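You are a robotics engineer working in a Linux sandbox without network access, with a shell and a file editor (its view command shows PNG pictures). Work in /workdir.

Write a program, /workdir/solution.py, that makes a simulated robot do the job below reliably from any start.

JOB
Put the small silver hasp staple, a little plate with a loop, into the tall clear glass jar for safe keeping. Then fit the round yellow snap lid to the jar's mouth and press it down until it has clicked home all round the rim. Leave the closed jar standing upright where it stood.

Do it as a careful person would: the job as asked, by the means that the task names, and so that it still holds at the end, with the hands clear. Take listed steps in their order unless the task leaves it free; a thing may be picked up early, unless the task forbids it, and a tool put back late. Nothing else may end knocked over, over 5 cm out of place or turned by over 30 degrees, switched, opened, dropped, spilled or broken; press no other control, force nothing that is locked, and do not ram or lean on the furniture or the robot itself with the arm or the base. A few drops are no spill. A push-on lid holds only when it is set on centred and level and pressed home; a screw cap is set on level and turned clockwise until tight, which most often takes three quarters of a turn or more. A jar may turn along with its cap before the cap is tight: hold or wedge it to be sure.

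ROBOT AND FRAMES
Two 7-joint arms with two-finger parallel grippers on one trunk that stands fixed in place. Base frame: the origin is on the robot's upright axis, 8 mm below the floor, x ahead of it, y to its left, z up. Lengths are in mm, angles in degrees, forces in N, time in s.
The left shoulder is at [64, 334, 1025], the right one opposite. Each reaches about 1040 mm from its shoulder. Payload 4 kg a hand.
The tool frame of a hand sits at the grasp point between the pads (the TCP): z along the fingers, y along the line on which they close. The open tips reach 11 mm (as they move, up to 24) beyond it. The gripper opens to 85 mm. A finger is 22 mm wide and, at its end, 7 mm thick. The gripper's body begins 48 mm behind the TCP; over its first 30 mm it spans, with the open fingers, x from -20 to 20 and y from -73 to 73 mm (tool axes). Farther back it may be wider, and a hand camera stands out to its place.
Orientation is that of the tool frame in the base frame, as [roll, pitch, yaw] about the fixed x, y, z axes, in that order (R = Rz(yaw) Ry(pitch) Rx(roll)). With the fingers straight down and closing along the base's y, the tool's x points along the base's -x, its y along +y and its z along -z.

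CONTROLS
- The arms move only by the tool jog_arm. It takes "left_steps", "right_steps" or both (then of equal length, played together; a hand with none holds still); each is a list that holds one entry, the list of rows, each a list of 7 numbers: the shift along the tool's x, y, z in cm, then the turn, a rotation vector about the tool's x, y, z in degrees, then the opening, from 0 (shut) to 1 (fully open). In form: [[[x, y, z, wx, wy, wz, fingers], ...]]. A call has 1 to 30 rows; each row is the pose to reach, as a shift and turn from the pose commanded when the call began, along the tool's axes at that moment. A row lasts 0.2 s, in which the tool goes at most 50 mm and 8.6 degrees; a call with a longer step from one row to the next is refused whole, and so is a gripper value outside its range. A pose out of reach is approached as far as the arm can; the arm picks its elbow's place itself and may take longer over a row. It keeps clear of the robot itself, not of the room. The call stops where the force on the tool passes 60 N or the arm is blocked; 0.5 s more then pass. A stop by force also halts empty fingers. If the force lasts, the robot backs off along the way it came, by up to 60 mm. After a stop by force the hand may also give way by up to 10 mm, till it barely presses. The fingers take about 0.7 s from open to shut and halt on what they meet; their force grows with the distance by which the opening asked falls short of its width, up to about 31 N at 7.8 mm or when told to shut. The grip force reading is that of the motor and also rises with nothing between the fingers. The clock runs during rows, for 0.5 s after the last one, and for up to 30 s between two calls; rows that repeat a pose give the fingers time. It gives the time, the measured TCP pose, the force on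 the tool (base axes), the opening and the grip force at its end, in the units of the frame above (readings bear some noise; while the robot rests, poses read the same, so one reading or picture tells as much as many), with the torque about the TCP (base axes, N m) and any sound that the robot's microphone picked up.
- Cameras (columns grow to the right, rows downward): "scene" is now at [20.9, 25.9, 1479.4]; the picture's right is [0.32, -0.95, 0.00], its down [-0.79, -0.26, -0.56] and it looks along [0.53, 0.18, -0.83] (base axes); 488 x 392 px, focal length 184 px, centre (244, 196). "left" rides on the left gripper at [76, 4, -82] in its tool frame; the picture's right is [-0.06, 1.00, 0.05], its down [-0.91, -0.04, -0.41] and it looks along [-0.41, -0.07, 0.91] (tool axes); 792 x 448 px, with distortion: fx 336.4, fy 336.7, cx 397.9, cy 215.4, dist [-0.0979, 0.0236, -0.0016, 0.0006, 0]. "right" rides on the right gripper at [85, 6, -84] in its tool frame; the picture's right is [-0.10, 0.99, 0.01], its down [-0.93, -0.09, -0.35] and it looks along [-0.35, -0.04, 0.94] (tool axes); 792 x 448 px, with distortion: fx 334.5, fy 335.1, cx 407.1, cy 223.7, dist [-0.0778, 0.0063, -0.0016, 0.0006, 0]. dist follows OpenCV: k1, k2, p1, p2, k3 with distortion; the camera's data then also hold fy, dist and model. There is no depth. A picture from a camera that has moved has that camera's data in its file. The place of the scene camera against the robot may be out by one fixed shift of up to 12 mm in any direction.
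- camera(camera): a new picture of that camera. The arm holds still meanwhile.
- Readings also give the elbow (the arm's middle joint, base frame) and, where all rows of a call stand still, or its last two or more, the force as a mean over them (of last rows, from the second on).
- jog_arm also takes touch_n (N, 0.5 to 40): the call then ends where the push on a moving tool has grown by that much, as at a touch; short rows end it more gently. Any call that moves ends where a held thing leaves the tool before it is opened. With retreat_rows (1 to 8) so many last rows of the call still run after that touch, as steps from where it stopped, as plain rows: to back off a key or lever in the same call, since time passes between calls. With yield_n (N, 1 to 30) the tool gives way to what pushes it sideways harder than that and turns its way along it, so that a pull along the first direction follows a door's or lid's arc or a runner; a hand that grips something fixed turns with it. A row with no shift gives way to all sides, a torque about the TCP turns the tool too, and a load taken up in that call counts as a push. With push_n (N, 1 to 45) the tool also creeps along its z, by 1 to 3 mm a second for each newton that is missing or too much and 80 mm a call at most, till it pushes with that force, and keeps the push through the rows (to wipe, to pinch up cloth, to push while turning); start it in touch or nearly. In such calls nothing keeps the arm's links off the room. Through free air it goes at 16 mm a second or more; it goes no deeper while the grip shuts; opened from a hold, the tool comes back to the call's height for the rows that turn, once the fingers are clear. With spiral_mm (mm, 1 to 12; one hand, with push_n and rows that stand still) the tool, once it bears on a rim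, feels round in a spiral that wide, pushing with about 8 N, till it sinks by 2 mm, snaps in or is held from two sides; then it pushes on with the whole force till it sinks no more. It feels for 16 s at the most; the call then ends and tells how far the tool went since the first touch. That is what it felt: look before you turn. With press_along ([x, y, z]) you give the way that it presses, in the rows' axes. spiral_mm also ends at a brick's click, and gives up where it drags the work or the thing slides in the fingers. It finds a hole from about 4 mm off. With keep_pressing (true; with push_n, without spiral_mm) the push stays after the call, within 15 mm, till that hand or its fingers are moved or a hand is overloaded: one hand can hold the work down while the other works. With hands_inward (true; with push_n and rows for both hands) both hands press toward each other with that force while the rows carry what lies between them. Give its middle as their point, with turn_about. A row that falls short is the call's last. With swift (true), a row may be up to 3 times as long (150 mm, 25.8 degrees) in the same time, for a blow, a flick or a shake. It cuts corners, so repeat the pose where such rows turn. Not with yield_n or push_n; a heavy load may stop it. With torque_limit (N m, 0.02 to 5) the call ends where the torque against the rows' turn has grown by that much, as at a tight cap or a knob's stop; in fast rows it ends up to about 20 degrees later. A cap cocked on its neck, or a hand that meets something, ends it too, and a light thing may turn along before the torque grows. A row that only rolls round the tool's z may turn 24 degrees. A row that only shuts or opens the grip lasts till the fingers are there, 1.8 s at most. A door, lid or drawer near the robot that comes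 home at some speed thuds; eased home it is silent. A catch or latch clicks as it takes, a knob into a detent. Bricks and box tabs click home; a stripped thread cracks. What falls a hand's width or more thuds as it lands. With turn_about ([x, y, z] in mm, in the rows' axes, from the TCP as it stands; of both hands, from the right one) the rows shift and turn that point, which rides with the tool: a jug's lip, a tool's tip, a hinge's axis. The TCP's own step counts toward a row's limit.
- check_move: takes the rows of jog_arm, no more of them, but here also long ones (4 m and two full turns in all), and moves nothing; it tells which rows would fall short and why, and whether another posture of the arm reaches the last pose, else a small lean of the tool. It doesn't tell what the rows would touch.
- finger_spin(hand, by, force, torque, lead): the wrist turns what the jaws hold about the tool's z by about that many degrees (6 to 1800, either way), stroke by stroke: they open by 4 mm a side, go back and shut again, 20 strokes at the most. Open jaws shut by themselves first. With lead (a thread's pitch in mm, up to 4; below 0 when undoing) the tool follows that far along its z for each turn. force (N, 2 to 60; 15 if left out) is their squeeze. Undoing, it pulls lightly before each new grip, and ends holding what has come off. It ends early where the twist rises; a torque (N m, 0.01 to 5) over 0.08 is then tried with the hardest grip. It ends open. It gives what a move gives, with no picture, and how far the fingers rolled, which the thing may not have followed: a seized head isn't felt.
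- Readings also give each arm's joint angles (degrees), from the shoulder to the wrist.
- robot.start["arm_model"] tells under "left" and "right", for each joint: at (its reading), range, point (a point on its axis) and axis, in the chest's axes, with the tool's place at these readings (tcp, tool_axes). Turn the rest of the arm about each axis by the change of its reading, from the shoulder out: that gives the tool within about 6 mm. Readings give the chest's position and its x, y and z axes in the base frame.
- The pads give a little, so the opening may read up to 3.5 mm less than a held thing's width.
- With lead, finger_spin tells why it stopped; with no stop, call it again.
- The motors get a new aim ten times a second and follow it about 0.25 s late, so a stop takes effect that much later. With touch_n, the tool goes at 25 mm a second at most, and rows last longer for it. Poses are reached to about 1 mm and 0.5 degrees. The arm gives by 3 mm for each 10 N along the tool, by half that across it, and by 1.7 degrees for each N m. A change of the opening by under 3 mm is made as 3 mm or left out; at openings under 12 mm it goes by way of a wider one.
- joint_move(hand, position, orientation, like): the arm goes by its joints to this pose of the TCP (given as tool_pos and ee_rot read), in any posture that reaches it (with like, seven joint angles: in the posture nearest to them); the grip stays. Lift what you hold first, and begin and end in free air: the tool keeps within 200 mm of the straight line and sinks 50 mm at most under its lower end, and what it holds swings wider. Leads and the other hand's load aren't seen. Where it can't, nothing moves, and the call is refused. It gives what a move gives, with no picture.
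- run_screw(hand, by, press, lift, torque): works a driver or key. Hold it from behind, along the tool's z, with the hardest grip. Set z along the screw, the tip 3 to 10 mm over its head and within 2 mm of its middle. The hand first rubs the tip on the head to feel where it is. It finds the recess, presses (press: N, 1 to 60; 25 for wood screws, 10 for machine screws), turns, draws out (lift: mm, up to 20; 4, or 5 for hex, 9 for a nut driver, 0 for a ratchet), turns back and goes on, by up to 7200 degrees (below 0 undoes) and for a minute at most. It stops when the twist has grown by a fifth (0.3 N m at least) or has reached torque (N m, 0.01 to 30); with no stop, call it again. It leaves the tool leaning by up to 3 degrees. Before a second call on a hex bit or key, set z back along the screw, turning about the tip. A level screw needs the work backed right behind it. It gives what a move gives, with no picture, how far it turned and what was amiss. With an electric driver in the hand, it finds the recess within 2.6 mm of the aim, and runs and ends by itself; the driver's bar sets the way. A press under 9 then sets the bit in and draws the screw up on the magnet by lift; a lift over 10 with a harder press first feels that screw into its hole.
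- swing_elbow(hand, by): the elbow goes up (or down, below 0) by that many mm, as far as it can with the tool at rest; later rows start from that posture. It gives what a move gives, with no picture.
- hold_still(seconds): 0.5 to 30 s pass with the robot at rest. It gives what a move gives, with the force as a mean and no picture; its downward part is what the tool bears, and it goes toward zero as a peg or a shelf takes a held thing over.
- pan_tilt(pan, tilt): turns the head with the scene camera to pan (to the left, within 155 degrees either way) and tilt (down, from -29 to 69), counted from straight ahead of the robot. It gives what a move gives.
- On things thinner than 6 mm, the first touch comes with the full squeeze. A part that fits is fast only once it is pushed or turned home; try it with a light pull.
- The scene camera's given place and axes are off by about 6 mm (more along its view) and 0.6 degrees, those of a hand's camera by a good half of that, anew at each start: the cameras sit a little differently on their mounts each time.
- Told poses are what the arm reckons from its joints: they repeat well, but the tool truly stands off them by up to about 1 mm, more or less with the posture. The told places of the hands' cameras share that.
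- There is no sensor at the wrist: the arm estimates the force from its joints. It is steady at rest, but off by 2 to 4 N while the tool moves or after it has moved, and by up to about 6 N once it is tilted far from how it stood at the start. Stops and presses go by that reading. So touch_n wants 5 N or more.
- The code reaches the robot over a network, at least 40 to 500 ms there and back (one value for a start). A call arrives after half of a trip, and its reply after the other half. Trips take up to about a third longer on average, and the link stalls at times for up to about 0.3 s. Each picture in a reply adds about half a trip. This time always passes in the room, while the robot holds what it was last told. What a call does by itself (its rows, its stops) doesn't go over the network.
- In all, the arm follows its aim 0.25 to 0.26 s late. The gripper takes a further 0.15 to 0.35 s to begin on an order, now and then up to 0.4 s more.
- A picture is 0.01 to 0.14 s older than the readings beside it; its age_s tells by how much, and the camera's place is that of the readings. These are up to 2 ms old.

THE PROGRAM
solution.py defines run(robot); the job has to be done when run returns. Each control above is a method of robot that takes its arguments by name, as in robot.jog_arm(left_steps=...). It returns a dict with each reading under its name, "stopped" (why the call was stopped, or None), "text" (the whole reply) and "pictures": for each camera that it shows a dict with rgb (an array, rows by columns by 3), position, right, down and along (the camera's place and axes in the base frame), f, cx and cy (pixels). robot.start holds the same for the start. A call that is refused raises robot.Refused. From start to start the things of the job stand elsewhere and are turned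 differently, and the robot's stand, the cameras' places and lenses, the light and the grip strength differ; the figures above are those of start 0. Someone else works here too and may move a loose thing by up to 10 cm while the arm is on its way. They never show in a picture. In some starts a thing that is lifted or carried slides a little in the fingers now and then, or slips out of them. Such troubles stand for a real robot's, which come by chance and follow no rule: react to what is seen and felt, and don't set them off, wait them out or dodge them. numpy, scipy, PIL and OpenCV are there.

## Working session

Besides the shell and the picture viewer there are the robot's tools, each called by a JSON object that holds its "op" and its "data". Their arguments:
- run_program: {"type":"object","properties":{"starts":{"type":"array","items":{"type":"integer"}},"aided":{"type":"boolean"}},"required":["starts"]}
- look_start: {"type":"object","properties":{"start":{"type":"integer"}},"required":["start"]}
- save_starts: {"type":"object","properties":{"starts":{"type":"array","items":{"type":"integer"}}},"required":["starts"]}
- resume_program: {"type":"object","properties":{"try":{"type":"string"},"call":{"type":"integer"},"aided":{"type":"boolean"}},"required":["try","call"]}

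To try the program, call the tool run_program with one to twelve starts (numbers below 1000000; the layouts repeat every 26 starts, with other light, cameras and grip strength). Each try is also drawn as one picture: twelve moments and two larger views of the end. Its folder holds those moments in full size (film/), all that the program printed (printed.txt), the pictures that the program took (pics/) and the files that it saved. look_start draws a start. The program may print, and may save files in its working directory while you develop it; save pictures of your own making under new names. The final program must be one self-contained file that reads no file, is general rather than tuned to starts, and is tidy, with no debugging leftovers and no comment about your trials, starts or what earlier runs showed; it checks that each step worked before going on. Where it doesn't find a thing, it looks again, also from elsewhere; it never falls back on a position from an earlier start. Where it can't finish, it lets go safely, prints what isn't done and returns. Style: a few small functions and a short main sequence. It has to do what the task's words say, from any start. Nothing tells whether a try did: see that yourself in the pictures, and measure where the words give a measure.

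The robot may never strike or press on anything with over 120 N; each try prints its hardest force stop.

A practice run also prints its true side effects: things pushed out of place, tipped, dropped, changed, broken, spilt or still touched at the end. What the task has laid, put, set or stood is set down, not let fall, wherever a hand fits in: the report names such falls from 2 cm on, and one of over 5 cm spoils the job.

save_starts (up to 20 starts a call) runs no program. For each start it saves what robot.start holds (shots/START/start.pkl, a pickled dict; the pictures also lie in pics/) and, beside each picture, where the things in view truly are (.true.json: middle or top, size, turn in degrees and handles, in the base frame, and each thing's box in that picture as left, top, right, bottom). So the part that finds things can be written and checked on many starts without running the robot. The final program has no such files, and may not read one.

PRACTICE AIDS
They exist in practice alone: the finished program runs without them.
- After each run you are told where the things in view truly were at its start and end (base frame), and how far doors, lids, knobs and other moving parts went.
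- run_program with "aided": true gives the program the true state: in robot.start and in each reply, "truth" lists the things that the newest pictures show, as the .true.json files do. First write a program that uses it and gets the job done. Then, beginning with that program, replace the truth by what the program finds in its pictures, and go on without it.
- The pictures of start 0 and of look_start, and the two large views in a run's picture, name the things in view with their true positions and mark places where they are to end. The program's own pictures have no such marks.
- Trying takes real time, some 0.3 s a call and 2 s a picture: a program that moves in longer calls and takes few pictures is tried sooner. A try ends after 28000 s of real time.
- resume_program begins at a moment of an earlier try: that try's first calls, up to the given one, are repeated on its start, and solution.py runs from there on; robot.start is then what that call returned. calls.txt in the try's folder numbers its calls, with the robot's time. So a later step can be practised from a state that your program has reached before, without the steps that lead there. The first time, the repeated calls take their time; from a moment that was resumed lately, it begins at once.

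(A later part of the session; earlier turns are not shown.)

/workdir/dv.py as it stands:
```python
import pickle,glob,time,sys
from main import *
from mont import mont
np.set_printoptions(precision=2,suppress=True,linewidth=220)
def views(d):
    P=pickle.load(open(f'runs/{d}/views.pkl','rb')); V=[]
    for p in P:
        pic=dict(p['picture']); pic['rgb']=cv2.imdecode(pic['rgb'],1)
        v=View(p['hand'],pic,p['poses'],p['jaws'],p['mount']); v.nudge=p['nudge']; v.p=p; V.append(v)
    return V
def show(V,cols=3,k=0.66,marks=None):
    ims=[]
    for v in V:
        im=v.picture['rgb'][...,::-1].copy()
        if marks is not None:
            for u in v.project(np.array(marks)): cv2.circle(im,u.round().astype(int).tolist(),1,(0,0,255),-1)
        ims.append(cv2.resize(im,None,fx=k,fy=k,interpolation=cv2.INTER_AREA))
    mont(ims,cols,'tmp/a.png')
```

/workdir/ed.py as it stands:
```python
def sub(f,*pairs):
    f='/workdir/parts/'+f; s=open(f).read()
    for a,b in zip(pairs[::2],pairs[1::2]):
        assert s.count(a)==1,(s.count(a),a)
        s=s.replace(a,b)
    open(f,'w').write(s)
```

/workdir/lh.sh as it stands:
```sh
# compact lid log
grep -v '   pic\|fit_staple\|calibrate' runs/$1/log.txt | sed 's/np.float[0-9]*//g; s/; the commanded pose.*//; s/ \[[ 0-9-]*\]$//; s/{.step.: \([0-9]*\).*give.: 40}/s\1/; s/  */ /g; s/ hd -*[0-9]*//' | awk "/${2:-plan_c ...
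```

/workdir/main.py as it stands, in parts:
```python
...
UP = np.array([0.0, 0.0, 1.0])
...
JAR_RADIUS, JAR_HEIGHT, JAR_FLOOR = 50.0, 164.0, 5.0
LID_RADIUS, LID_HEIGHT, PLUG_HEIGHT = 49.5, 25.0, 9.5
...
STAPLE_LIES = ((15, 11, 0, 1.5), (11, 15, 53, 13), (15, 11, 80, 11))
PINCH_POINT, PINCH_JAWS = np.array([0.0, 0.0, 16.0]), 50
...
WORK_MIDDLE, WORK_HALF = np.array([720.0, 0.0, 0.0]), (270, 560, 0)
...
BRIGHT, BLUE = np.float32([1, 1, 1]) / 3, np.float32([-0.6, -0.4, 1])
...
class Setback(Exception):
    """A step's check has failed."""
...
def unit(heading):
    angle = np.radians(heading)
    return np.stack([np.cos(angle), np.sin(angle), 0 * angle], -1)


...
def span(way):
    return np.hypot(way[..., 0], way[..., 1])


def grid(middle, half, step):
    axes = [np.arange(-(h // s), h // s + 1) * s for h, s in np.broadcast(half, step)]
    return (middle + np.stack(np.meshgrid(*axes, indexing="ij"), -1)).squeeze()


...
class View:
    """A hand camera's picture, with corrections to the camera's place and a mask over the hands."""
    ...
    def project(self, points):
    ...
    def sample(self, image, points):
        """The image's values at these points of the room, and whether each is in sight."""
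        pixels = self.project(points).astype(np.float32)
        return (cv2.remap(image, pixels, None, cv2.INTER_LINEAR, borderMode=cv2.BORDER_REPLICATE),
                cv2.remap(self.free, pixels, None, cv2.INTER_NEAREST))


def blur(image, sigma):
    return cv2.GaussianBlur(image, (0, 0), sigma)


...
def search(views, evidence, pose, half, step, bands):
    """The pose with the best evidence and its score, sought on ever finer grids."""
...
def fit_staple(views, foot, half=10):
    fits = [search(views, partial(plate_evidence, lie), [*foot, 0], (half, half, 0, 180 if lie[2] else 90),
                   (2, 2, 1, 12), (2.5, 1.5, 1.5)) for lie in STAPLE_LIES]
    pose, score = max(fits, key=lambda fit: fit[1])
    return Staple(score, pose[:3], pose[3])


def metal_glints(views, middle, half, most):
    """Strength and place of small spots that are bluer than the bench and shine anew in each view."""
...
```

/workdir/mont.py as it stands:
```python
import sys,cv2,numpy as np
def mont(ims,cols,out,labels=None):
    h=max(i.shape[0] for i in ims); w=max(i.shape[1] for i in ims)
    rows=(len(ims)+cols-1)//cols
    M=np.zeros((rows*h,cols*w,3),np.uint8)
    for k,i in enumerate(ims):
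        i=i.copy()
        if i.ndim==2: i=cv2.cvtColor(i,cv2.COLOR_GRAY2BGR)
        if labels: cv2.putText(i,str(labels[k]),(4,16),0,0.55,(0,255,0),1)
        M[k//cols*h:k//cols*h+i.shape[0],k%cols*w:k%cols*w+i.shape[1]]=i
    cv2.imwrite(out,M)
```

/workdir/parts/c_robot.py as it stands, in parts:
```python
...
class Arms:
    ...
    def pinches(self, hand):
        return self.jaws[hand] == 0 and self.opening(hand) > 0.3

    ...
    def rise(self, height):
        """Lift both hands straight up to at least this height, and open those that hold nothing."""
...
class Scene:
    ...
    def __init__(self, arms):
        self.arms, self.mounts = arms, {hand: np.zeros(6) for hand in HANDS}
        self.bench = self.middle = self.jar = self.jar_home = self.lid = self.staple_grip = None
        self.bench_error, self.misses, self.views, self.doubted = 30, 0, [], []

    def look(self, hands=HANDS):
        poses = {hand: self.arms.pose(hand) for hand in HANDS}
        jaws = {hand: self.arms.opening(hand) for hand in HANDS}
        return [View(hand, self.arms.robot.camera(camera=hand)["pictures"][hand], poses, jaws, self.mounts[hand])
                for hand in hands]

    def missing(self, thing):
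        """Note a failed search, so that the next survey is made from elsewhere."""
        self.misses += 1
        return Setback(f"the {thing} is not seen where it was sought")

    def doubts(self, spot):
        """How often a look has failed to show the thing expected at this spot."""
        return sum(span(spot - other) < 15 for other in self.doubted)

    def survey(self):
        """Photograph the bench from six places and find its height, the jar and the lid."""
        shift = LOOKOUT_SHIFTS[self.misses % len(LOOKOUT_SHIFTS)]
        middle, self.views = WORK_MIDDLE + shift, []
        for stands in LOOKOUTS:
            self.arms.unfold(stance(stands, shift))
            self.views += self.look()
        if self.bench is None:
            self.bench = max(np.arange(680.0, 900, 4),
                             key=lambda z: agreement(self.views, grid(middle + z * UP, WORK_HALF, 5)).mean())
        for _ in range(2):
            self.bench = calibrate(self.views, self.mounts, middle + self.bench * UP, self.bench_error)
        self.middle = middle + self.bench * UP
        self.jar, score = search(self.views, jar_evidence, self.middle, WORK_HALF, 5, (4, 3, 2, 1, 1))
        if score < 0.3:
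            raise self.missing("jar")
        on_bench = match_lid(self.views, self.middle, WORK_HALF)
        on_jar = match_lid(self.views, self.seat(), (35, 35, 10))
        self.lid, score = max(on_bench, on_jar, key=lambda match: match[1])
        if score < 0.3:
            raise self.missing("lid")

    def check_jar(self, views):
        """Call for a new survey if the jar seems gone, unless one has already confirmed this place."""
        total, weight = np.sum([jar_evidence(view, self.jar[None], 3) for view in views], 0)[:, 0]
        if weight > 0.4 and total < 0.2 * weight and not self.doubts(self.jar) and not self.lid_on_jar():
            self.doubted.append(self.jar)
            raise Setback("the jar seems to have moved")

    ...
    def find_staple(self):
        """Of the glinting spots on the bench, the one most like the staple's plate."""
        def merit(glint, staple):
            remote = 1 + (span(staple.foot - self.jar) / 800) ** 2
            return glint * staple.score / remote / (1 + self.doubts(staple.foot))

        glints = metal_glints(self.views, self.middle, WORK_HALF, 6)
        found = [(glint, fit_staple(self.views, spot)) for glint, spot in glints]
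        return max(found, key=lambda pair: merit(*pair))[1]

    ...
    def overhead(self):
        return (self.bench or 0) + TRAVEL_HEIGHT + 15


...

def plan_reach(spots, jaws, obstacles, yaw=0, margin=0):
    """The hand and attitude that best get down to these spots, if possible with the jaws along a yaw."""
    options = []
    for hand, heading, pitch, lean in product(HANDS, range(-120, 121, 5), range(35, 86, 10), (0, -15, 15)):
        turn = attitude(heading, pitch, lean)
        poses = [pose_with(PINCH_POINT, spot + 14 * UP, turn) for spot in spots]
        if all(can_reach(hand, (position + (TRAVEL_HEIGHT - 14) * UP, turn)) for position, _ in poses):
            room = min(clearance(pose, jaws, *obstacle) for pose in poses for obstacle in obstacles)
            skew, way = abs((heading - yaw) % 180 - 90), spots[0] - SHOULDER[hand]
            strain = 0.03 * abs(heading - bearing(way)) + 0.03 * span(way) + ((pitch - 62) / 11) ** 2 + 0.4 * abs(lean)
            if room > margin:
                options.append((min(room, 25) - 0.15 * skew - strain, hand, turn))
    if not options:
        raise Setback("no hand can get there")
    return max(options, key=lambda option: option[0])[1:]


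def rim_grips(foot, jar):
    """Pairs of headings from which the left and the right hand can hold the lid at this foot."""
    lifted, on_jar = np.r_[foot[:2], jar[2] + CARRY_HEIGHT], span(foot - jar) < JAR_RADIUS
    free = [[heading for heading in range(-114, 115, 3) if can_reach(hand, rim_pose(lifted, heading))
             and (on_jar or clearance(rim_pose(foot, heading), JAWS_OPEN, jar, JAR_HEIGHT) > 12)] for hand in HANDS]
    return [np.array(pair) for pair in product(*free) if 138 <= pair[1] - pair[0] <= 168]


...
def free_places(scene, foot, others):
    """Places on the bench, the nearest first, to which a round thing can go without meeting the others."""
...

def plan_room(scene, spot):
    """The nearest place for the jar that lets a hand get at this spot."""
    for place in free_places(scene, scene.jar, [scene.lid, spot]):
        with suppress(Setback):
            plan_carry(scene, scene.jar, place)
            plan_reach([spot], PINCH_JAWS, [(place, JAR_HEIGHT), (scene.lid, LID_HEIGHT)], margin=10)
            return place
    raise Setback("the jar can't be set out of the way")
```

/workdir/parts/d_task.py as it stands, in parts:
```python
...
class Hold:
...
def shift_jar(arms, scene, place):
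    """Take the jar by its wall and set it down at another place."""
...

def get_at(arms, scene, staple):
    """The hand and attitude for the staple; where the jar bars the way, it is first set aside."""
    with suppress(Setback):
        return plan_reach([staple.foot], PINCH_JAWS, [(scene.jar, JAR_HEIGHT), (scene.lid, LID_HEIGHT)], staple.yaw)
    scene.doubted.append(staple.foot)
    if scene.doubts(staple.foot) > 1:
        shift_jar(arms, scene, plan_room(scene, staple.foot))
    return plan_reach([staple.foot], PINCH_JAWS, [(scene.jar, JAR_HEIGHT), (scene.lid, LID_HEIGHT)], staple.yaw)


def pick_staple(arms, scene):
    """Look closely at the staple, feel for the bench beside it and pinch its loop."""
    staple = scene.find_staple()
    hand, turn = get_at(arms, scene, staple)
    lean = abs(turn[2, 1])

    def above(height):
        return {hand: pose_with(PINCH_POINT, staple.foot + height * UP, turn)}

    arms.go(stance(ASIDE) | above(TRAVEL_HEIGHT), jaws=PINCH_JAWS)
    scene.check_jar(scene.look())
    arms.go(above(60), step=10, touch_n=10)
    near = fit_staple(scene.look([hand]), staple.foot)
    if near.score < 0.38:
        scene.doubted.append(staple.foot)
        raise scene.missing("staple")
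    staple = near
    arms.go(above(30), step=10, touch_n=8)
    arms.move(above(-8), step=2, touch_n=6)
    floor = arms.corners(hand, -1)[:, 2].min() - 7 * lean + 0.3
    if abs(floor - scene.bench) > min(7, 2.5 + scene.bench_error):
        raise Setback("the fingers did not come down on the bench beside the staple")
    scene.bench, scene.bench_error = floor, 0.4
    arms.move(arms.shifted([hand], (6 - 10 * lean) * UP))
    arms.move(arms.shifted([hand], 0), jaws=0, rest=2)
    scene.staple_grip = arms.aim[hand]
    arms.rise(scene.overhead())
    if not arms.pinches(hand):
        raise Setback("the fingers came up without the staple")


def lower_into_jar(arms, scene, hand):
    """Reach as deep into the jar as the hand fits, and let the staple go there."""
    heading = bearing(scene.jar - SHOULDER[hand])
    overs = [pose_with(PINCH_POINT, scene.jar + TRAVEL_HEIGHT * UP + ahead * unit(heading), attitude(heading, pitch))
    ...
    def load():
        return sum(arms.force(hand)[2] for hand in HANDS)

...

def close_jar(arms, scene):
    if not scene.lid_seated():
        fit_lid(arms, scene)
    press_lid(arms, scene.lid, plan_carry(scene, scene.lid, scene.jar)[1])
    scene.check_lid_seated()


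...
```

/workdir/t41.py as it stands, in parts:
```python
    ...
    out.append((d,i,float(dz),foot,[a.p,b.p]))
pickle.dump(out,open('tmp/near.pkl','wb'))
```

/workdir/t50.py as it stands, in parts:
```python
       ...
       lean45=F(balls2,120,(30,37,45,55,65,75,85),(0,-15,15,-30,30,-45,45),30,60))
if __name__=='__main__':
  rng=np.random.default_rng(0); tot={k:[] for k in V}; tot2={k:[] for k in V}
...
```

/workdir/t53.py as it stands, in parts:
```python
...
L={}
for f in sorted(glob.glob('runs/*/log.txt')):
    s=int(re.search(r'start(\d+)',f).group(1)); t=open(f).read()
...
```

View /workdir/tmp/a.png

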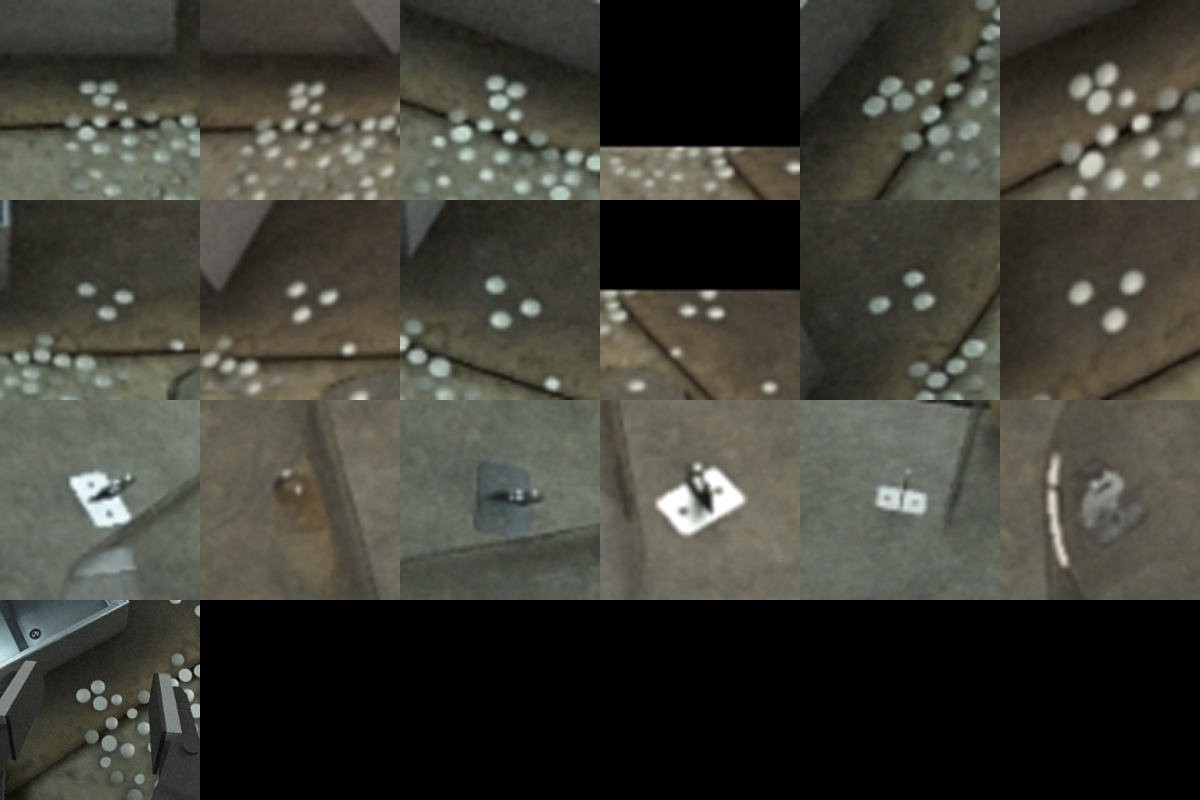

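```bash
cd /workdir && python3 - <<'E'
from ed import sub
s=open('parts/d_task.py').read()
a=s.index('def get_at('); b=s.index('def pick_staple(')
s=s[:a]+'''def get_at(arms, scene, staple):
    """The hand and attitude for the staple; where the jar bars the way, it is first set aside."""
    with suppress(Setback):
        return plan_pinch(staple, scene.jar, scene.lid)
    shift_jar(arms, scene, plan_room(scene, staple))
    return plan_pinch(staple, scene.jar, scene.lid)


'''+s[b:]
open('parts/d_task.py','w').write(s)
sub('d_task.py',
'''    staple = scene.find_staple()
''','''    staple = scene.find_staple()
    scene.doubted.append(staple.foot)
''',
'''    near = fit_staple(scene.look([hand]), staple.foot)
    if near.score < 0.38:
        scene.doubted.append(staple.foot)
        raise scene.missing("staple")
    staple = near
''','''    staple = fit_staple(scene.look([hand]), staple.foot)
    if staple.score < 0.38:
        raise scene.missing("staple")
''',
'''    scene.staple_grip = arms.aim[hand]
    arms.rise(scene.overhead())
    if not arms.pinches(hand):
        raise Setback("the fingers came up without the staple")
''','''    if not arms.pinches(hand):
        raise Setback("the fingers shut on nothing")
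    scene.staple_grip, scene.tried = arms.aim[hand], scene.tried[:-1]
    arms.rise(scene.overhead())
    if not arms.pinches(hand):
        raise Setback("the staple has slipped from the fingers")
''',"    scene.doubted.append(staple.foot)\n","    scene.tried.append(staple.foot)\n")
sub('c_robot.py',
'''def rim_grips(foot, jar):''','''def plan_pinch(staple, jar, lid, margin=0):
    return plan_reach([staple.foot], PINCH_JAWS, [(jar, JAR_HEIGHT), (lid, LID_HEIGHT)], staple.yaw, margin)


def rim_grips(foot, jar):''',
"obstacles, yaw=0, margin=0):","obstacles, yaw, margin):",
'''def plan_room(scene, spot):
    """The nearest place for the jar that lets a hand get at this spot."""
    for place in free_places(scene, scene.jar, [scene.lid, spot]):''','''def plan_room(scene, staple):
    """The nearest place for the jar that lets a hand get at the staple."""
    for place in free_places(scene, scene.jar, [scene.lid, staple.foot]):''',
"plan_reach([spot], PINCH_JAWS, [(place, JAR_HEIGHT), (scene.lid, LID_HEIGHT)], margin=10)","plan_pinch(staple, place, scene.lid, margin=10)",
"self.bench_error, self.misses, self.views, self.doubted = 30, 0, [], []","self.bench_error, self.misses, self.views, self.tried, self.doubted = 30, 0, [], [], []",
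'''    def doubts(self, spot):
        """How often a look has failed to show the thing expected at this spot."""
        return sum(span(spot - other) < 15 for other in self.doubted)

''','',
"not self.doubts(self.jar) and","not count_near(self.jar, self.doubted) and",
"(1 + self.doubts(staple.foot))","(1 + count_near(staple.foot, self.tried))",
'''"""Of the glinting spots on the bench, the one most like the staple's plate."""''','''"""Of the glinting spots on the bench, the one most like the staple's plate and least tried in vain."""''')
sub('a_geometry.py','''def grid(middle''','''def count_near(spot, others):
    return sum(span(spot - other) < 15 for other in others)


def grid(middle''')
E
sh mk.sh parts/z_dev.py; awk 'length>120' main.py
```

```text
(no output)
```

{"op": "resume_program", "data": {"try": "049_start129", "call": 22, "aided": true}}

```text
start 129: the program ran to its end; ended at 770 s after 222 calls; force stops 0; side effects: none; picture: runs/052_start129/film.png
truly, at the start (base frame, mm): hasp staple middle [784.0, -13.0, 792.0], turned -166.0 degrees; glass storage jar middle [688.0, -102.0, 863.0], turned 80.0 degrees
truly, at the end (base frame, mm): hasp staple middle [766.0, -101.0, 792.0], turned -167.0 degrees; glass storage jar middle [659.0, -102.0, 863.0], turned 79.0 degrees; lid middle [703.0, -235.0, 794.0], turned -104.0 degrees; steel backing bar middle [894.0, 479.0, 794.0], turned -96.0 degrees; old punched disc middle [854.0, 344.0, 782.0], turned -57.0 degrees; small tin middle [714.0, 713.0, 811.0], turned -96.0 degrees; punched disc middle [851.0, 327.0, 782.0], turned -57.0 degrees; old punched disc middle [843.0, 314.0, 782.0], turned -27.0 degrees; punched disc middle [862.0, 336.0, 782.0],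 turned -7.0 degrees; old punched disc middle [870.0, 348.0, 782.0], turned -91.0 degrees; old punched disc middle [861.0, 321.0, 782.0], turned 130.0 degrees; punched disc middle [881.0, 349.0, 782.0], turned -67.0 degrees; old punched disc middle [850.0, 305.0, 782.0], turned -54.0 degrees; punched disc middle [845.0, 295.0, 782.0], turned -65.0 degrees; punched disc middle [880.0, 334.0, 782.0], turned -84.0 degrees; old punched disc middle [861.0, 306.0, 782.0], turned -26.0 degrees
truly, parts that move: front bolt guide slides from 29 (shut) to 85 (open) mm: 41.4 at the start, 29 to 84 on the way, 29 at the end; rear bolt guide slides from -85 (shut) to -21 (open) mm: -72.1 at the start, -72.1 to -51.7 on the way, -72.1 at the end; hinge leaf turns from 0 (shut) to -180 (open) degrees: 0 at the start, 0 to 0 on the way, 0 at the end; hinge leaf turns from 0 (shut) to -180 (open) degrees: 0 at the start, 0 to 0 on the way, 0 at the end; hinge leaf turns from 0 (shut) to -180 (open) degrees: -86.6 at the start, -86.6 to -86.6 on the way, -86.6 at the end; hinge leaf turns from 0 (shut) to -180 (open) degrees: 0 at the start, 0 to 0 on the way, 0 at the end; hinge leaf turns from 0 (shut) to -180 (open) degrees: -19.1 at the start, -19.1 to -19.1 on the way, -19.1 at the end; hinge leaf turns from 0 (shut) to -180 (open) degrees: 0 at the start, 0 to 0 on the way, 0 at the end
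stow_staple: the staple is not seen where it was sought
stow_staple: the staple is not seen where it was sought
stow_staple: the fingers shut on nothing
stow_staple: the fingers did not come down on the bench beside the staple
stow_staple: the staple is not seen where it was sought
stow_staple: the fingers shut on nothing
stow_staple: the fingers shut on nothing
stow_staple: the staple is not seen where it was sought
Not done: the staple is not in the jar, and the lid is not on.
```

```bash
cd /workdir && sh lh.sh 052_start129 'plan_room' 34 | cut -c1-230; grep 'fit_staple pick\|plan_reach\|metal_gl\|find_staple.* 76[0-9]' runs/052_start129/log.txt | sed 's/np.float[0-9]*//g; s/  */ /g' | cut -c1-150
```

```text
 plan_carry plan_room/get_at (array([-84, 84]), array([-84, 84]))
 plan_carry plan_room/get_at (array([-84, 84]), array([-84, 84]))
 plan_carry plan_room/get_at (array([-84, 84]), array([-84, 84]))
 plan_carry plan_room/get_at (array([-84, 84]), array([-84, 84]))
 plan_carry plan_room/get_at (array([-84, 84]), array([-84, 84]))
 plan_carry plan_room/get_at (array([-84, 84]), array([-84, 84]))
 plan_reach plan_pinch/plan_room ('left', -85, array([ 0.79, -0.26, -0.55]))
 plan_room get_at/pick_staple/stow_staple [ 658.12 -102.19 782.43]
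 plan_carry shift_jar/get_at/pick_staple (array([-84, 84]), array([-84, 84]))
148.6 shift_jar/get_at {} True  | err [ 0.6 -0.2 0. ] F [-0.4, 2.5, 2.1] op 85.1 | err [-0.2 -0.2 0.2] F [0.4, 1.5, 4.9] op 85.1
153.4 shift_jar/get_at {'step': 8, 'touch_n': 7} True  | err [ 0.1 0.5 -0.4] F [-2.2, 2.1, 2.7] op 85.1 | err [ 0.2 0.1 -0.2] F [1.1, 1.1, 5.4] op 85.1
155.4 take/shift_jar/get_at {'jaws': 85, 'step': 4, 'rest': 2} True  | err [-0.2 -0.1 0.1] F [-0.9, 2.2, 0.5] op 85.1 | err [-0.3 -0.1 -0.2] F [-0.2, -0.1, 4.9] op 85.1
157.1 move/take/shift_jar s4 True  | err [ 1.6 4.9 -0.2] F [-0.8, 8.9, 1.0] op 85.6 | err [ 1.4 -6.3 -0.5] F [-0.2, -7.8, 4.2] op 85.6 felt [ 689.58 -102.83 882.22] R 48.7 squeeze 12.1 pressure 7.2 idle 1.2 trim -0.1
158.7 move/take/shift_jar s4 True  | err [ 3. 8.6 -0.1] F [-2.2, 14.5, 0.4] op 85.6 | err [ 3.1 -10.5 -0.8] F [0.2, -12.0, 4.9] op 85.6 felt [ 691.22 -103.18 882.11] R 48.6 squeeze 13.2 pressure 12.1 idle 1.2 trim -0.3
161.0 move/take/shift_jar s4 True  | err [ 3.6 9. -2. ] F [-1.5, 15.5, -0.2] op 85.6 | err [ 3.4 -11.9 -2.8] F [2.7, -12.3, 0.2] op 85.6 felt [ 691.71 -103.62 900.12] R 48.5 squeeze 13.2 pressure 12.8 idle 1.2 trim -0.4
162.4 move/carry/shift_jar s15 True  | err [ 3.5 9.1 -1.9] F [-3.0, 16.1, -0.5] op 85.6 | err [ 3.6 -11.9 -2.9] F [3.0, -11.9, 0.9] op 85.6 felt [ 691.75 -103.59 897.12] R 48.5 squeeze 13.2 pressure 12.8 idle 1.2 trim -0.5
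163.9 move/carry/shift_jar s15 True  | err [ 3.7 9.2 -1.7] F [-0.7, 14.2, 1.3] op 85.6 | err [ 3.6 -11.9 -3. ] F [3.0, -13.0, 0.8] op 85.6 felt [ 676.88 -103.53 897.18] R 48.6 squeeze 14.2 pressure 12.4 idle 1.2 trim -0.6
165.5 move/carry/shift_jar s15 True  | err [ 3.9 10. -1.8] F [-0.1, 16.8, 0.6] op 85.6 | err [ 3.9 -12.7 -3.1] F [1.9, -13.9, 1.1] op 86.1 felt [ 662.14 -103.91 897.15] R 48.6 squeeze 14.2 pressure 14.2 idle 1.2 trim -0.6
166.9 move/lower/shift_jar s5 True  | err [ 4. 10. -1.8] F [-0.2, 16.8, 0.7] op 85.6 | err [ 3.9 -12.7 -3. ] F [1.7, -13.8, 1.1] op 86.1 felt [ 662.23 -103.88 897.17] R 48.6 squeeze 14.2 pressure 14.2 idle 1.2 trim -0.6
168.2 move/lower/shift_jar s5 True  | err [ 4.3 10.3 -1.7] F [-1.3, 16.1, 0.5] op 85.6 | err [ 4.2 -12.5 -2.8] F [2.1, -14.7, 1.5] op 86.1 felt [ 658.3 -101.92 899.57] R 48.7 squeeze 14.2 pressure 14.2 idle 1.2 trim -0.6
171.8 move/lower/shift_jar s2 True  | err [4.9 9.7 3. ] F [-0.5, 15.0, 6.8] op 86.1 | err [ 4.5 -13.1 1.6] F [1.0, -14.6, 8.1] op 86.1 felt [ 658.78 -102.17 882.28] R 48.8 squeeze 14.2 pressure 13.6 idle 1.2 trim -0.7
173.5 back_off/ease {'jaws': 85, 'step': 5, 'rest': 2, 'give': 40} True  | err [0.4 0.4 0.1] F [-0.6, 2.0, 2.3] op 85.6 | err [ 0.4 -0.3 0.1] F [0.5, 0.2, 4.7] op 85.1
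175.3 back_off/ease {'jaws': 85, 'step': 5, 'rest': 2, 'give': 40} True  | err [-0.1 -0.2 0.2] F [0.1, 1.9, 0.8] op 85.1 | err [ 0.1 -0.1 -0.2] F [0.4, 1.6, 4.7] op 85.1
177.0 back_off/ease {'jaws': 85, 'step': 5, 'rest': 2, 'give': 40} True  | err [0.1 0.1 0.1] F [0.7, 0.5, -0.7] op 85.1 | err [0.2 0.3 0.2] F [0.0, 1.8, 3.8] op 85.1
179.1 back_off/rise {'step': 20} True  | err [-0.1 -0.2 0.2] F [-1.4, 1.5, 1.7] op 85.1 | err [-0.7 0.3 1. ] F [0.5, 2.2, 4.1] op 85.1
 TRUTH glass storage jar [659.0, -102.0, 863.0] 0 79.0
 search jar_evidence survey/shift_jar/get_at [ 658.75 -101.88 782.39] 0.7
 search lid_evidence match_lid/survey/shift_jar [ 696.88 -240. 782.39] 0.76
 search lid_evidence match_lid/survey/shift_jar [ 653.75 -123.12 943.51] 0.1
 plan_reach plan_pinch/get_at/pick_staple ('right', 85, array([ 0.71, -0. , -0.71]))
236.1 pick_staple/stow_staple {'jaws': 50} True  | err [0.1 0.1 0.3] F [-0.2, 0.7, 1.6] op 50.4 | err [-0.1 0.4 -0.7] F [1.0, 0.7, 3.6] op 49.9
 check_jar [0.92 1.03]
244.2 pick_staple/stow_staple {'step': 10, 'touch_n': 10} True  | err [-0.4 -0.1 -0.4] F [1.0, 0.4, 6.5] op 49.9
 metal_glints find_staple/pick_staple/stow_staple [7.8 7.74 7.54 6.19 6.09 5.8 ]
 fit_staple find_staple/pick_staple/stow_staple Staple(score=(0.485523), foot=array([ 766.5 , -100.5 , 782.43]), yaw=(15.0))
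 plan_reach plan_pinch/plan_room ('left', -85, array([ 0.79, -0.26, -0.55]))
 plan_reach plan_pinch/get_at/pick_staple ('right', 85, array([ 0.71, -0. , -0.71]))
 fit_staple pick_staple/stow_staple Staple(score=(0.35543704), foot=array([ 761.5 , -102.5 , 782.43]), yaw=(105.0))
 metal_glints find_staple/pick_staple/stow_staple [10.87 7.83 7.68 6.37 5.93 5.81]
 fit_staple find_staple/pick_staple/stow_staple Staple(score=(0.64870065), foot=array([ 766.5 , -100.5 , 782.75]), yaw=(12.0))
 plan_reach plan_pinch/get_at/pick_staple ('right', 85, array([ 0.71, -0. , -0.71]))
 fit_staple pick_staple/stow_staple Staple(score=(0.37452343), foot=array([ 766.5 , -100.5 , 782.75]), yaw=(9.0))
 metal_glints find_staple/pick_staple/stow_staple [10.38 7.61 6.89 6.71 6.6 6.58]
 fit_staple find_staple/pick_staple/stow_staple Staple(score=(0.56341684), foot=array([ 766. , -101.5 , 782.87]), yaw=(15.0))
 plan_reach plan_pinch/get_at/pick_staple ('left', -35, array([ 0.71, -0. , -0.71]))
 fit_staple pick_staple/stow_staple Staple(score=(0.498055), foot=array([918.5 , 333. , 782.87]), yaw=(24.0))
 metal_glints find_staple/pick_staple/stow_staple [10.36 7.78 7.76 7.22 6.69 6.62]
 fit_staple find_staple/pick_staple/stow_staple Staple(score=(0.55861115), foot=array([ 766. , -100.5 , 781.88]), yaw=(15.0))
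 plan_reach plan_pinch/get_at/pick_staple ('right', 0, array([ 0.71, -0. , -0.71]))
 fit_staple pick_staple/stow_staple Staple(score=(0.3895767), foot=array([ 969. , -443.5 , 781.88]), yaw=(-150.0))
 metal_glints find_staple/pick_staple/stow_staple [10.58 7.75 7.72 7.68 7.15 6.04]
 fit_staple find_staple/pick_staple/stow_staple Staple(score=(0.5628415), foot=array([ 766. , -100.5 , 782.11]), yaw=(15.0))
 plan_reach plan_pinch/get_at/pick_staple ('right', 85, array([ 0.71, -0. , -0.71]))
 fit_staple pick_staple/stow_staple Staple(score=(0.3626354), foot=array([ 766.5 , -100. , 782.11]), yaw=(12.0))
 metal_glints find_staple/pick_staple/stow_staple [7.77 7.1 6.96 6.43 3.88 3.79]
 fit_staple find_staple/pick_staple/stow_staple Staple(score=(0.4791904), foot=array([ 767. , -101.5 , 782.28]), yaw=(12.0))
 plan_reach plan_pinch/get_at/pick_staple ('right', 10, array([ 0.57, -0. , -0.82]))
 fit_staple pick_staple/stow_staple Staple(score=(0.45187914), foot=array([ 640.5 , -245. , 782.28]), yaw=(-96.0))
 metal_glints find_staple/pick_staple/stow_staple [7.89 7.32 7.05 6.28 3.74 3.72]
 fit_staple find_staple/pick_staple/stow_staple Staple(score=(0.46644112), foot=array([ 766.5, -101. , 781.9]), yaw=(15.0))
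 plan_reach plan_pinch/get_at/pick_staple ('left', -10, array([ 0.57, -0. , -0.82]))
 fit_staple pick_staple/stow_staple Staple(score=(0.4984478), foot=array([923.5, 336.5, 781.9]), yaw=(153.0))
 metal_glints find_staple/pick_staple/stow_staple [7.78 7.72 7.2 5.97 4.04 3.72]
 fit_staple find_staple/pick_staple/stow_staple Staple(score=(0.48819035), foot=array([ 767. , -101.5 , 782.18]), yaw=(12.0))
 plan_reach plan_pinch/get_at/pick_staple ('left', 30, array([ 0.71, 0. , -0.71]))
 fit_staple pick_staple/stow_staple Staple(score=(0.35689428), foot=array([889. , 182.5 , 782.18]), yaw=(-15.0))
```

```bash
cd /workdir && cat > t54.py <<'E'
# collect close looks
import re,glob,pickle,os
from dv import *
D=[]
for f in sorted(glob.glob('runs/*/log.txt')):
    d=f.split('/')[1]
    if not os.path.exists(f'runs/{d}/views.pkl'): continue
    t=open(f).read(); ms=list(re.finditer(r'pic (\d+) \w+\n   fit_staple pick_staple\S* Staple\(score=np.float32\(([0-9.]+)\), foot=array\(\[([^\]]*)\]',t))
    if not ms: continue
    P=pickle.load(open(f'runs/{d}/views.pkl','rb'))
    for m in ms:
        k=int(m.group(1)); p=P[k]; pos,T=p['poses'][p['hand']]; foot=np.array(m.group(3).split(','),float); aim=pos+T@PINCH_POINT; aim[2]=foot[2]
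        rest=t[m.end():].split('calibrate')[0]; o=re.search(r"'jaws': 0.*\n.*op ([0-9.]+)",rest)
        tr=p['truth'].get('hasp staple')
        good=span(np.array(tr[0])-aim)<12 if tr else (float(o.group(1))>0.3 if o else None)
        D.append(dict(run=d,k=k,score=float(m.group(2)),foot=foot,aim=aim,good=good,truth=tr,P=P[max(k-8,0):k+1]))
pickle.dump(D,open('tmp/near.pkl','wb')); print(len(D),sum(d['good']==True for d in D))
E
python3 t54.py; cat > nv.py <<'E'
from dv import *
D=pickle.load(open('tmp/near.pkl','rb'))
def mk(p):
    pic=dict(p['picture']); pic['rgb']=cv2.imdecode(pic['rgb'],1)
    v=View(p['hand'],pic,p['poses'],p['jaws'],p['mount']); v.nudge=p['nudge']; return v
def crop(v,p,h=45,txt=''):
    u=v.project(np.array(p)).round().astype(int); im=cv2.copyMakeBorder(v.picture['rgb'][...,::-1],400,400,400,400,0); u=np.clip(u,-300,[1100,740])+400
    im=cv2.resize(im[u[1]-h:u[1]+h,u[0]-h:u[0]+h],(170,170),interpolation=cv2.INTER_CUBIC); cv2.putText(im,txt,(2,12),0,0.4,(0,255,255)); return im
if __name__=='__main__':
    E=sorted([d for d in D if d['score']<0.56],key=lambda d:(d['good']!=True,d['score']))
    E=[d for d in E if d['good']==True or d['score']>0.2]
    seen=set(); F=[]
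    for d in E:
        key=(d['run'],tuple((d['aim'][:2]/30).round()))
        if key not in seen: F.append(d); seen.add(key)
    mont([crop(mk(d['P'][-1]),d['aim'],50,f"{d['run'].replace('start','')} {d['good']} {d['score']:.2f}") for d in F[:28]],7,'tmp/a.png')
E
python3 nv.py
```

```text
116 88
```

View /workdir/tmp/a.png

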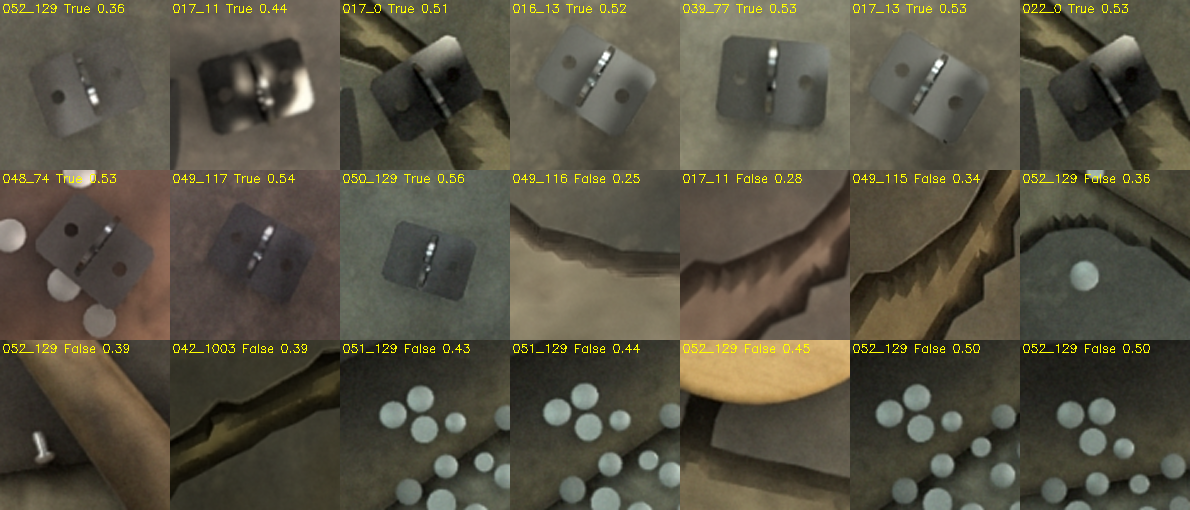

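```bash
cd /workdir && cat > t55.py <<'E'
from nv import *
from multiprocessing import Pool
def ev(par, lie, view, poses, band):
    across, along, slope, height = lie
    first = unit(poses[:, 3])
    second = unit(poses[:, 3] + 90) * np.cos(np.radians(slope)) + UP * np.sin(np.radians(slope))
    image = blur(view.colour @ np.c_[BRIGHT, BLUE*par[1]], par[2])
    scores, seen = [], 1
    for out, reach, way, length in ((first, across, second, along), (second, along, first, across)):
        line = poses[:, None, :3] + height * UP + np.linspace(3 - length, length - 3, 8)[:, None] * way[:, None]
        for side in (-1, 1):
            p=line + side * reach * out[:, None]
            a, free = view.sample(image, p + band * out[:, None])
            n = ((a - view.sample(image, p - band * out[:, None])[0])**2).sum(2)
            t = sum(((view.sample(image, p + s*band*out[:,None] + band * way[:, None])[0] - view.sample(image, p + s*band*out[:,None] - band * way[:, None])[0])**2).sum(2) for s in (-1,1))
            scores.append(((n-par[3]*t)/(n+t+par[0]**2)).reshape(-1,2,4).mean(2))
            seen = seen * free.mean(1)
    return np.sort(np.hstack(scores), 1)[:, :6].mean(1) * seen, seen
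def job(a):
    i,par,bands=a; d=D[i]; v=[mk(d['P'][-1])]
    fits=[search(v, partial(ev,par,lie), [*d['aim'],0], (10,10,0,180 if lie[2] else 90),(2,2,1,12),bands) for lie in STAPLE_LIES]
    p,s=max(fits,key=lambda f:f[1]); return s,span(p[:3]-(d['truth'][0] if d['truth'] else d['foot']))
if __name__=='__main__':
  G=np.array([d['good']==True for d in D])
  with Pool(os.cpu_count() if (os:=__import__('os')) else 4) as P:
    for par,bands in (((0.05,1.5,1,1),(2.5,1.5,1)),((0.03,1.5,1,1),(2,1.2,1)),((0.05,1.5,1,0),(2,1.2,1))):
        R=np.array(P.map(job,[(i,par,bands) for i in range(len(D))]))
        print(par,bands,'true',np.sort(R[G,0])[:10],'false',np.sort(R[~G,0])[-10:],'err',np.sort(R[G,1])[-5:])
        print([(D[i]['run'],D[i]['score']) for i in np.where(G)[0][np.argsort(R[G,0])[:3]]],[(D[i]['run'],D[i]['good'],D[i]['score']) for i in np.where(~G)[0][np.argsort(-R[~G,0])[:3]]])
E
time python3 t55.py; nproc
```

```text
(0.05, 1.5, 1, 1) (2.5, 1.5, 1) true [0.18 0.25 0.33 0.34 0.35 0.36 0.38 0.39 0.41 0.44] false [0.   0.01 0.01 0.01 0.03 0.05 0.06 0.07 0.12 0.18] err [3.03 4.27 4.78 5.4  7.03]
[('022_start0', 0.52994436), ('017_start0', 0.5123283), ('017_start11', 0.4378156)] [('052_start129', np.False_, 0.45187914), ('017_start11', np.False_, 0.27800676), ('017_start10', np.False_, 0.17359282)]
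(0.03, 1.5, 1, 1) (2, 1.2, 1) true [0.23 0.25 0.32 0.33 0.4  0.4  0.4  0.41 0.41 0.44] false [0.   0.   0.   0.03 0.03 0.03 0.03 0.04 0.11 0.24] err [2.16 2.25 2.37 3.03 4.56]
[('022_start0', 0.52994436), ('017_start0', 0.5123283), ('022_start25', 0.601805)] [('052_start129', np.False_, 0.45187914), ('023_start50', None, 0.1843204), ('016_start25', np.False_, 0.12888609)]
(0.05, 1.5, 1, 0) (2, 1.2, 1) true [0.49 0.5  0.51 0.51 0.51 0.55 0.55 0.58 0.61 0.61] false [0.37 0.37 0.37 0.37 0.37 0.37 0.38 0.39 0.39 0.46] err [4.56 4.77 5.13 5.56 5.88]
[('052_start129', 0.3626354), ('052_start129', 0.37452343), ('022_start0', 0.52994436)] [('052_start129', np.False_, 0.45187914), ('042_start1003', np.False_, 0.38970378), ('052_start129', np.False_, 0.4984478)]
2
real	0m27.361s
user	0m51.287s
sys	0m1.081s
```

```bash
cd /workdir && cat > t56.py <<'E'
import re,glob,pickle,os
from dv import *
D=[]; N=pickle.load(open('tmp/near.pkl','rb'))
for f in sorted(glob.glob('runs/*/log.txt')):
    d=f.split('/')[1]
    if not os.path.exists(f'runs/{d}/views.pkl'): continue
    t=open(f).read(); P=None; n=0
    for m in re.finditer(r'search jar_evidence \S*survey\S* \[([^\]]*)\]',t):
        k=int(re.findall(r'   pic (\d+)',t[:m.start()])[-1]); rest=t[m.end():].split('calibrate')[0]
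        P=P or pickle.load(open(f'runs/{d}/views.pkl','rb'))
        jar=np.array(m.group(1).split(),float); tr=P[k]['truth'].get('hasp staple'); st=np.array(tr[0]) if tr else None
        if st is None:
            g=[x for x in N if x['run']==d and k<x['k']<=k+3 and x['good']==True]
            if g: st=g[0]['foot']
            elif 'close_jar' in rest[:900]: st=jar
            else: continue
        inj=span(st-jar)<45
        if inj and any(x['run']==d and x['inj'] for x in D): continue
        if sum(x['run']==d and span(x['st']-st)<10 for x in D)>=(4 if '052' in d else 1): continue
        D.append(dict(run=d,k=k,jar=jar,st=st,inj=inj,tilt=tr[1] if tr else None,P=P[k-5:k+1]))
pickle.dump(D,open('tmp/surv.pkl','wb')); print(len(D),sum(d['inj'] for d in D))
E
python3 t56.py; cat > t57.py <<'E'
import t55,os
from t55 import *
S=pickle.load(open('tmp/surv.pkl','rb'))
def fit(V,par,bands,foot,half):
    fits=[search(V, partial(ev,par,lie), [*foot,0], (half,half,0,180 if lie[2] else 90),(2,2,1,12),bands) for lie in STAPLE_LIES]
    return max(fits,key=lambda f:f[1])
def job(i):
    d=S[i]; V=[mk(p) for p in d['P']]; out=dict(i=i); par,bands=(0.03,1.5,0.8,1),(2,1.2,1)
    out['jar']=(fit_staple(V,d['jar']+5*UP,32).score,fit(V,par,bands,d['jar']+5*UP,32)[1])
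    if not d['inj']:
        out['c']=[]
        for g,p in metal_glints(V,WORK_MIDDLE+d['jar'][2]*UP,WORK_HALF,6):
            o=fit_staple(V,p); q,s=fit(V,par,bands,p,10); out['c'].append((g,o.score,s,span(o.foot-d['st']),span(q[:3]-d['st']),span(p-d['jar'])))
    return out
if __name__=='__main__':
    cv2.setNumThreads(1)
    with Pool(2) as P: R=P.map(job,range(len(S)),1)
    pickle.dump(R,open('tmp/r57.pkl','wb'))
E
time timeout 570 python3 t57.py
```

```text
161 72
real	9m30.033s
user	0m0.617s
sys	0m0.388s
```

```bash
cd /workdir && pkill -f t57.py; sed -i "s/    out\['jar'\]=(/    if i%5==0 or (d['inj'] and d['tilt']): out['jar']=(/" t57.py && time OMP_NUM_THREADS=1 OPENBLAS_NUM_THREADS=1 python3 t57.py
```

```text
real	7m6.497s
user	13m49.204s
sys	0m4.048s
```

```bash
cd /workdir && cat > t58.py <<'E'
import pickle,numpy as np
np.set_printoptions(precision=2,suppress=True,linewidth=200)
S=pickle.load(open('tmp/surv.pkl','rb')); R=pickle.load(open('tmp/r57.pkl','rb'))
I=np.array([r['jar'] for r in R if 'jar' in r and S[r['i']]['inj']]); O=np.array([r['jar'] for r in R if 'jar' in r and not S[r['i']]['inj']])
for k in (0,1): print('in',np.sort(I[:,k])[:8],'out',np.sort(O[:,k])[-6:])
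T=[];Fa=[];rat={0:[],1:[],2:[]}
for r in R:
    if 'c' not in r: continue
    c=np.array(r['c']); t=c[:,3]<12; d=S[r['i']]
    if not t.any(): print('missed',d['run'],d['st'],d['tilt']); continue
    T.append(c[t][0]); Fa+=list(c[~t])
    if c[t][0][2]<0.2: print('weak',d['run'],d['st'],d['tilt'],c[t][0])
    for k,s in enumerate((c[:,1],np.maximum(c[:,2],0.01),c[:,1]+c[:,2])):
        m=c[:,0]*s/(1+(c[:,5]/800)**2); rat[k].append(m[t].max()/m[~t].max())
T=np.array(T);Fa=np.array(Fa)
for k in (1,2): print('true',np.sort(T[:,k])[:10],'false',np.sort(Fa[:,k])[-10:],'err',np.sort(T[:,k+2])[-5:])
for k in rat: print(np.sort(rat[k])[:10])
print([(d['run'],d['tilt'],d['inj']) for d in S if d['tilt']])
E
python3 t58.py
```

```text
in [0.21 0.46 0.47 0.47 0.5  0.5  0.51 0.52] out [0.16 0.17 0.17 0.17 0.17 0.18]
in [-0.04  0.16  0.23  0.24  0.26  0.27  0.28  0.28] out [0.01 0.01 0.01 0.02 0.02 0.05]
weak 039_start65 [900.5  -17.   780.86] None [  0.12   0.58   0.19   1.     2.5  206.32]
weak 048_start62 [720. 273. 789.] 0 [  0.12   0.5    0.19   2.24   1.   165.19]
true [0.46 0.48 0.5  0.5  0.51 0.51 0.51 0.52 0.52 0.53] false [0.53 0.55 0.55 0.55 0.56 0.57 0.58 0.58 0.58 0.58] err [2.5  2.5  2.55 3.35 3.54]
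true [0.19 0.19 0.21 0.23 0.23 0.24 0.24 0.25 0.26 0.27] false [0.21 0.21 0.22 0.22 0.23 0.24 0.27 0.27 0.29 0.31] err [2.5 2.5 2.5 3.2 3.2]
[1.22 1.38 1.74 1.75 2.05 2.1  2.1  2.11 2.12 2.13]
[1.38 2.04 2.79 2.88 2.94 3.02 3.34 3.53 3.78 4.02]
[1.95 2.03 2.05 2.4  2.43 2.46 2.52 2.65 2.69 2.7 ]
[('017_start10', 91, np.True_), ('048_start74', 3, np.False_)]
```

```bash
cd /workdir && cat > t59.py <<'E'
import sys
from nv import *
from multiprocessing import Pool
S=pickle.load(open('tmp/surv.pkl','rb'))
def ev(par, lie, view, poses, band):
    across, along, slope, height = lie
    first = unit(poses[:, 3])
    second = unit(poses[:, 3] + 90) * np.cos(np.radians(slope)) + UP * np.sin(np.radians(slope))
    image = view.im
    scores, seen = [], 1
    for out, reach, way, length in ((first, across, second, along), (second, along, first, across)):
        line = poses[:, None, :3] + height * UP + np.linspace(3 - length, length - 3, 9)[:, None] * way[:, None]
        for side in (-1, 1):
            outer, free = view.sample(image, line + side * (reach + band) * out[:, None])
            inner = view.sample(image, line + side * (reach - band) * out[:, None])[0]
            step = (inner - outer)[:, 1:]
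            power = (step ** 2).sum(2)
            ripple = (np.diff(inner, axis=1) ** 2 + np.diff(outer, axis=1) ** 2).sum(2)
            crisp = (power - ripple) / (power + ripple + par[0]**2) + par[1]*np.tanh(step[...,1]/0.12)
            scores.append(crisp.reshape(-1,2,4).mean(2))
            seen = seen * free.mean(1)
    return np.sort(np.hstack(scores), 1)[:, :6].mean(1) * seen, seen
PARS=[((0.03,0),(2,1.2,1)),((0.03,0.5),(2,1.2,1))]
def mk2(p):
    v=mk(p); v.im=blur(v.colour @ np.c_[BRIGHT, BLUE*1.5], 0.8); return v
def fit(V,par,bands,foot,half):
    fits=[search(V, partial(ev,par,lie), [*foot,0], (half,half,0,180 if lie[2] else 90),(2,2,1,12),bands) for lie in STAPLE_LIES]
    return max(fits,key=lambda f:f[1])
def near(i):
    d=D[i]; v=[mk2(d['P'][-1])]; return [(s,span(p[:3]-(d['truth'][0] if d['truth'] else d['foot']))) for p,s in (fit(v,*a,d['aim'],10) for a in PARS)]
def surv(i):
    d=S[i]; out=dict(i=i); dojar=i%4==0 or (d['inj'] and d['tilt'])
    if d['inj'] and not dojar: return out
    V=[mk2(p) for p in d['P']]
    if dojar: out['jar']=[fit(V,*a,d['jar']+5*UP,32)[1] for a in PARS]
    if not d['inj']:
        out['c']=[(g,span(p-d['st']),span(p-d['jar']),*[fit(V,*a,p,10)[1] for a in PARS]) for g,p in metal_glints(V,WORK_MIDDLE+d['jar'][2]*UP,WORK_HALF,6)]
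    return out
if __name__=='__main__':
    cv2.setNumThreads(1); G=np.array([d['good']==True for d in D])
    with Pool(2) as P: N=np.array(P.map(near,range(len(D)))); R=P.map(surv,range(len(S)),1)
    I=np.array([r['jar'] for r in R if 'jar' in r and S[r['i']]['inj']]); O=np.array([r['jar'] for r in R if 'jar' in r and not S[r['i']]['inj']])
    for k,a in enumerate(PARS):
        print(a,'\nnear true',np.sort(N[G,k,0])[:8],'false',np.sort(N[~G,k,0])[-8:],'err',np.sort(N[G,k,1])[-5:])
        print('in',np.sort(I[:,k])[:8],'out',np.sort(O[:,k])[-6:]); T=[];F=[];rat=[]
        for r in R:
            if 'c' in r:
                c=np.array(r['c']); t=c[:,1]<15; s=np.maximum(c[:,3+k],0.01); m=c[:,0]*s/(1+(c[:,2]/800)**2); T.append(s[t].max()); F.append(s[~t].max()); rat.append(m[t].max()/m[~t].max())
        print('survey true',np.sort(T)[:8],'false',np.sort(F)[-8:],'ratio',np.sort(rat)[:8])
E
time OMP_NUM_THREADS=1 OPENBLAS_NUM_THREADS=1 python3 t59.py
```

```text
((0.03, 0), (2, 1.2, 1)) 
near true [0.25 0.26 0.32 0.34 0.34 0.38 0.39 0.39] false [0.16 0.18 0.2  0.22 0.24 0.24 0.25 0.38] err [ 7.    7.16  7.57  8.48 14.48]
in [0.1  0.35 0.35 0.38 0.41 0.42 0.42 0.43] out [0.13 0.13 0.13 0.14 0.16 0.19]
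survey true [0.34 0.36 0.36 0.36 0.37 0.37 0.37 0.38] false [0.36 0.37 0.37 0.38 0.38 0.39 0.41 0.43] ratio [1.63 2.14 2.19 2.29 2.33 2.34 2.57 2.72]
((0.03, 0.5), (2, 1.2, 1)) 
near true [0.28 0.4  0.52 0.56 0.57 0.58 0.61 0.63] false [0.26 0.27 0.27 0.28 0.31 0.36 0.4  0.51] err [ 5.47  5.63  6.14  8.06 14.48]
in [0.1  0.58 0.59 0.61 0.61 0.66 0.69 0.69] out [0.13 0.15 0.18 0.19 0.19 0.22]
survey true [0.55 0.58 0.62 0.62 0.62 0.63 0.64 0.65] false [0.59 0.59 0.6  0.6  0.61 0.62 0.62 0.64] ratio [2.03 2.08 2.15 2.21 2.33 2.36 2.62 2.66]
real	4m53.410s
user	9m28.763s
sys	0m3.390s
```

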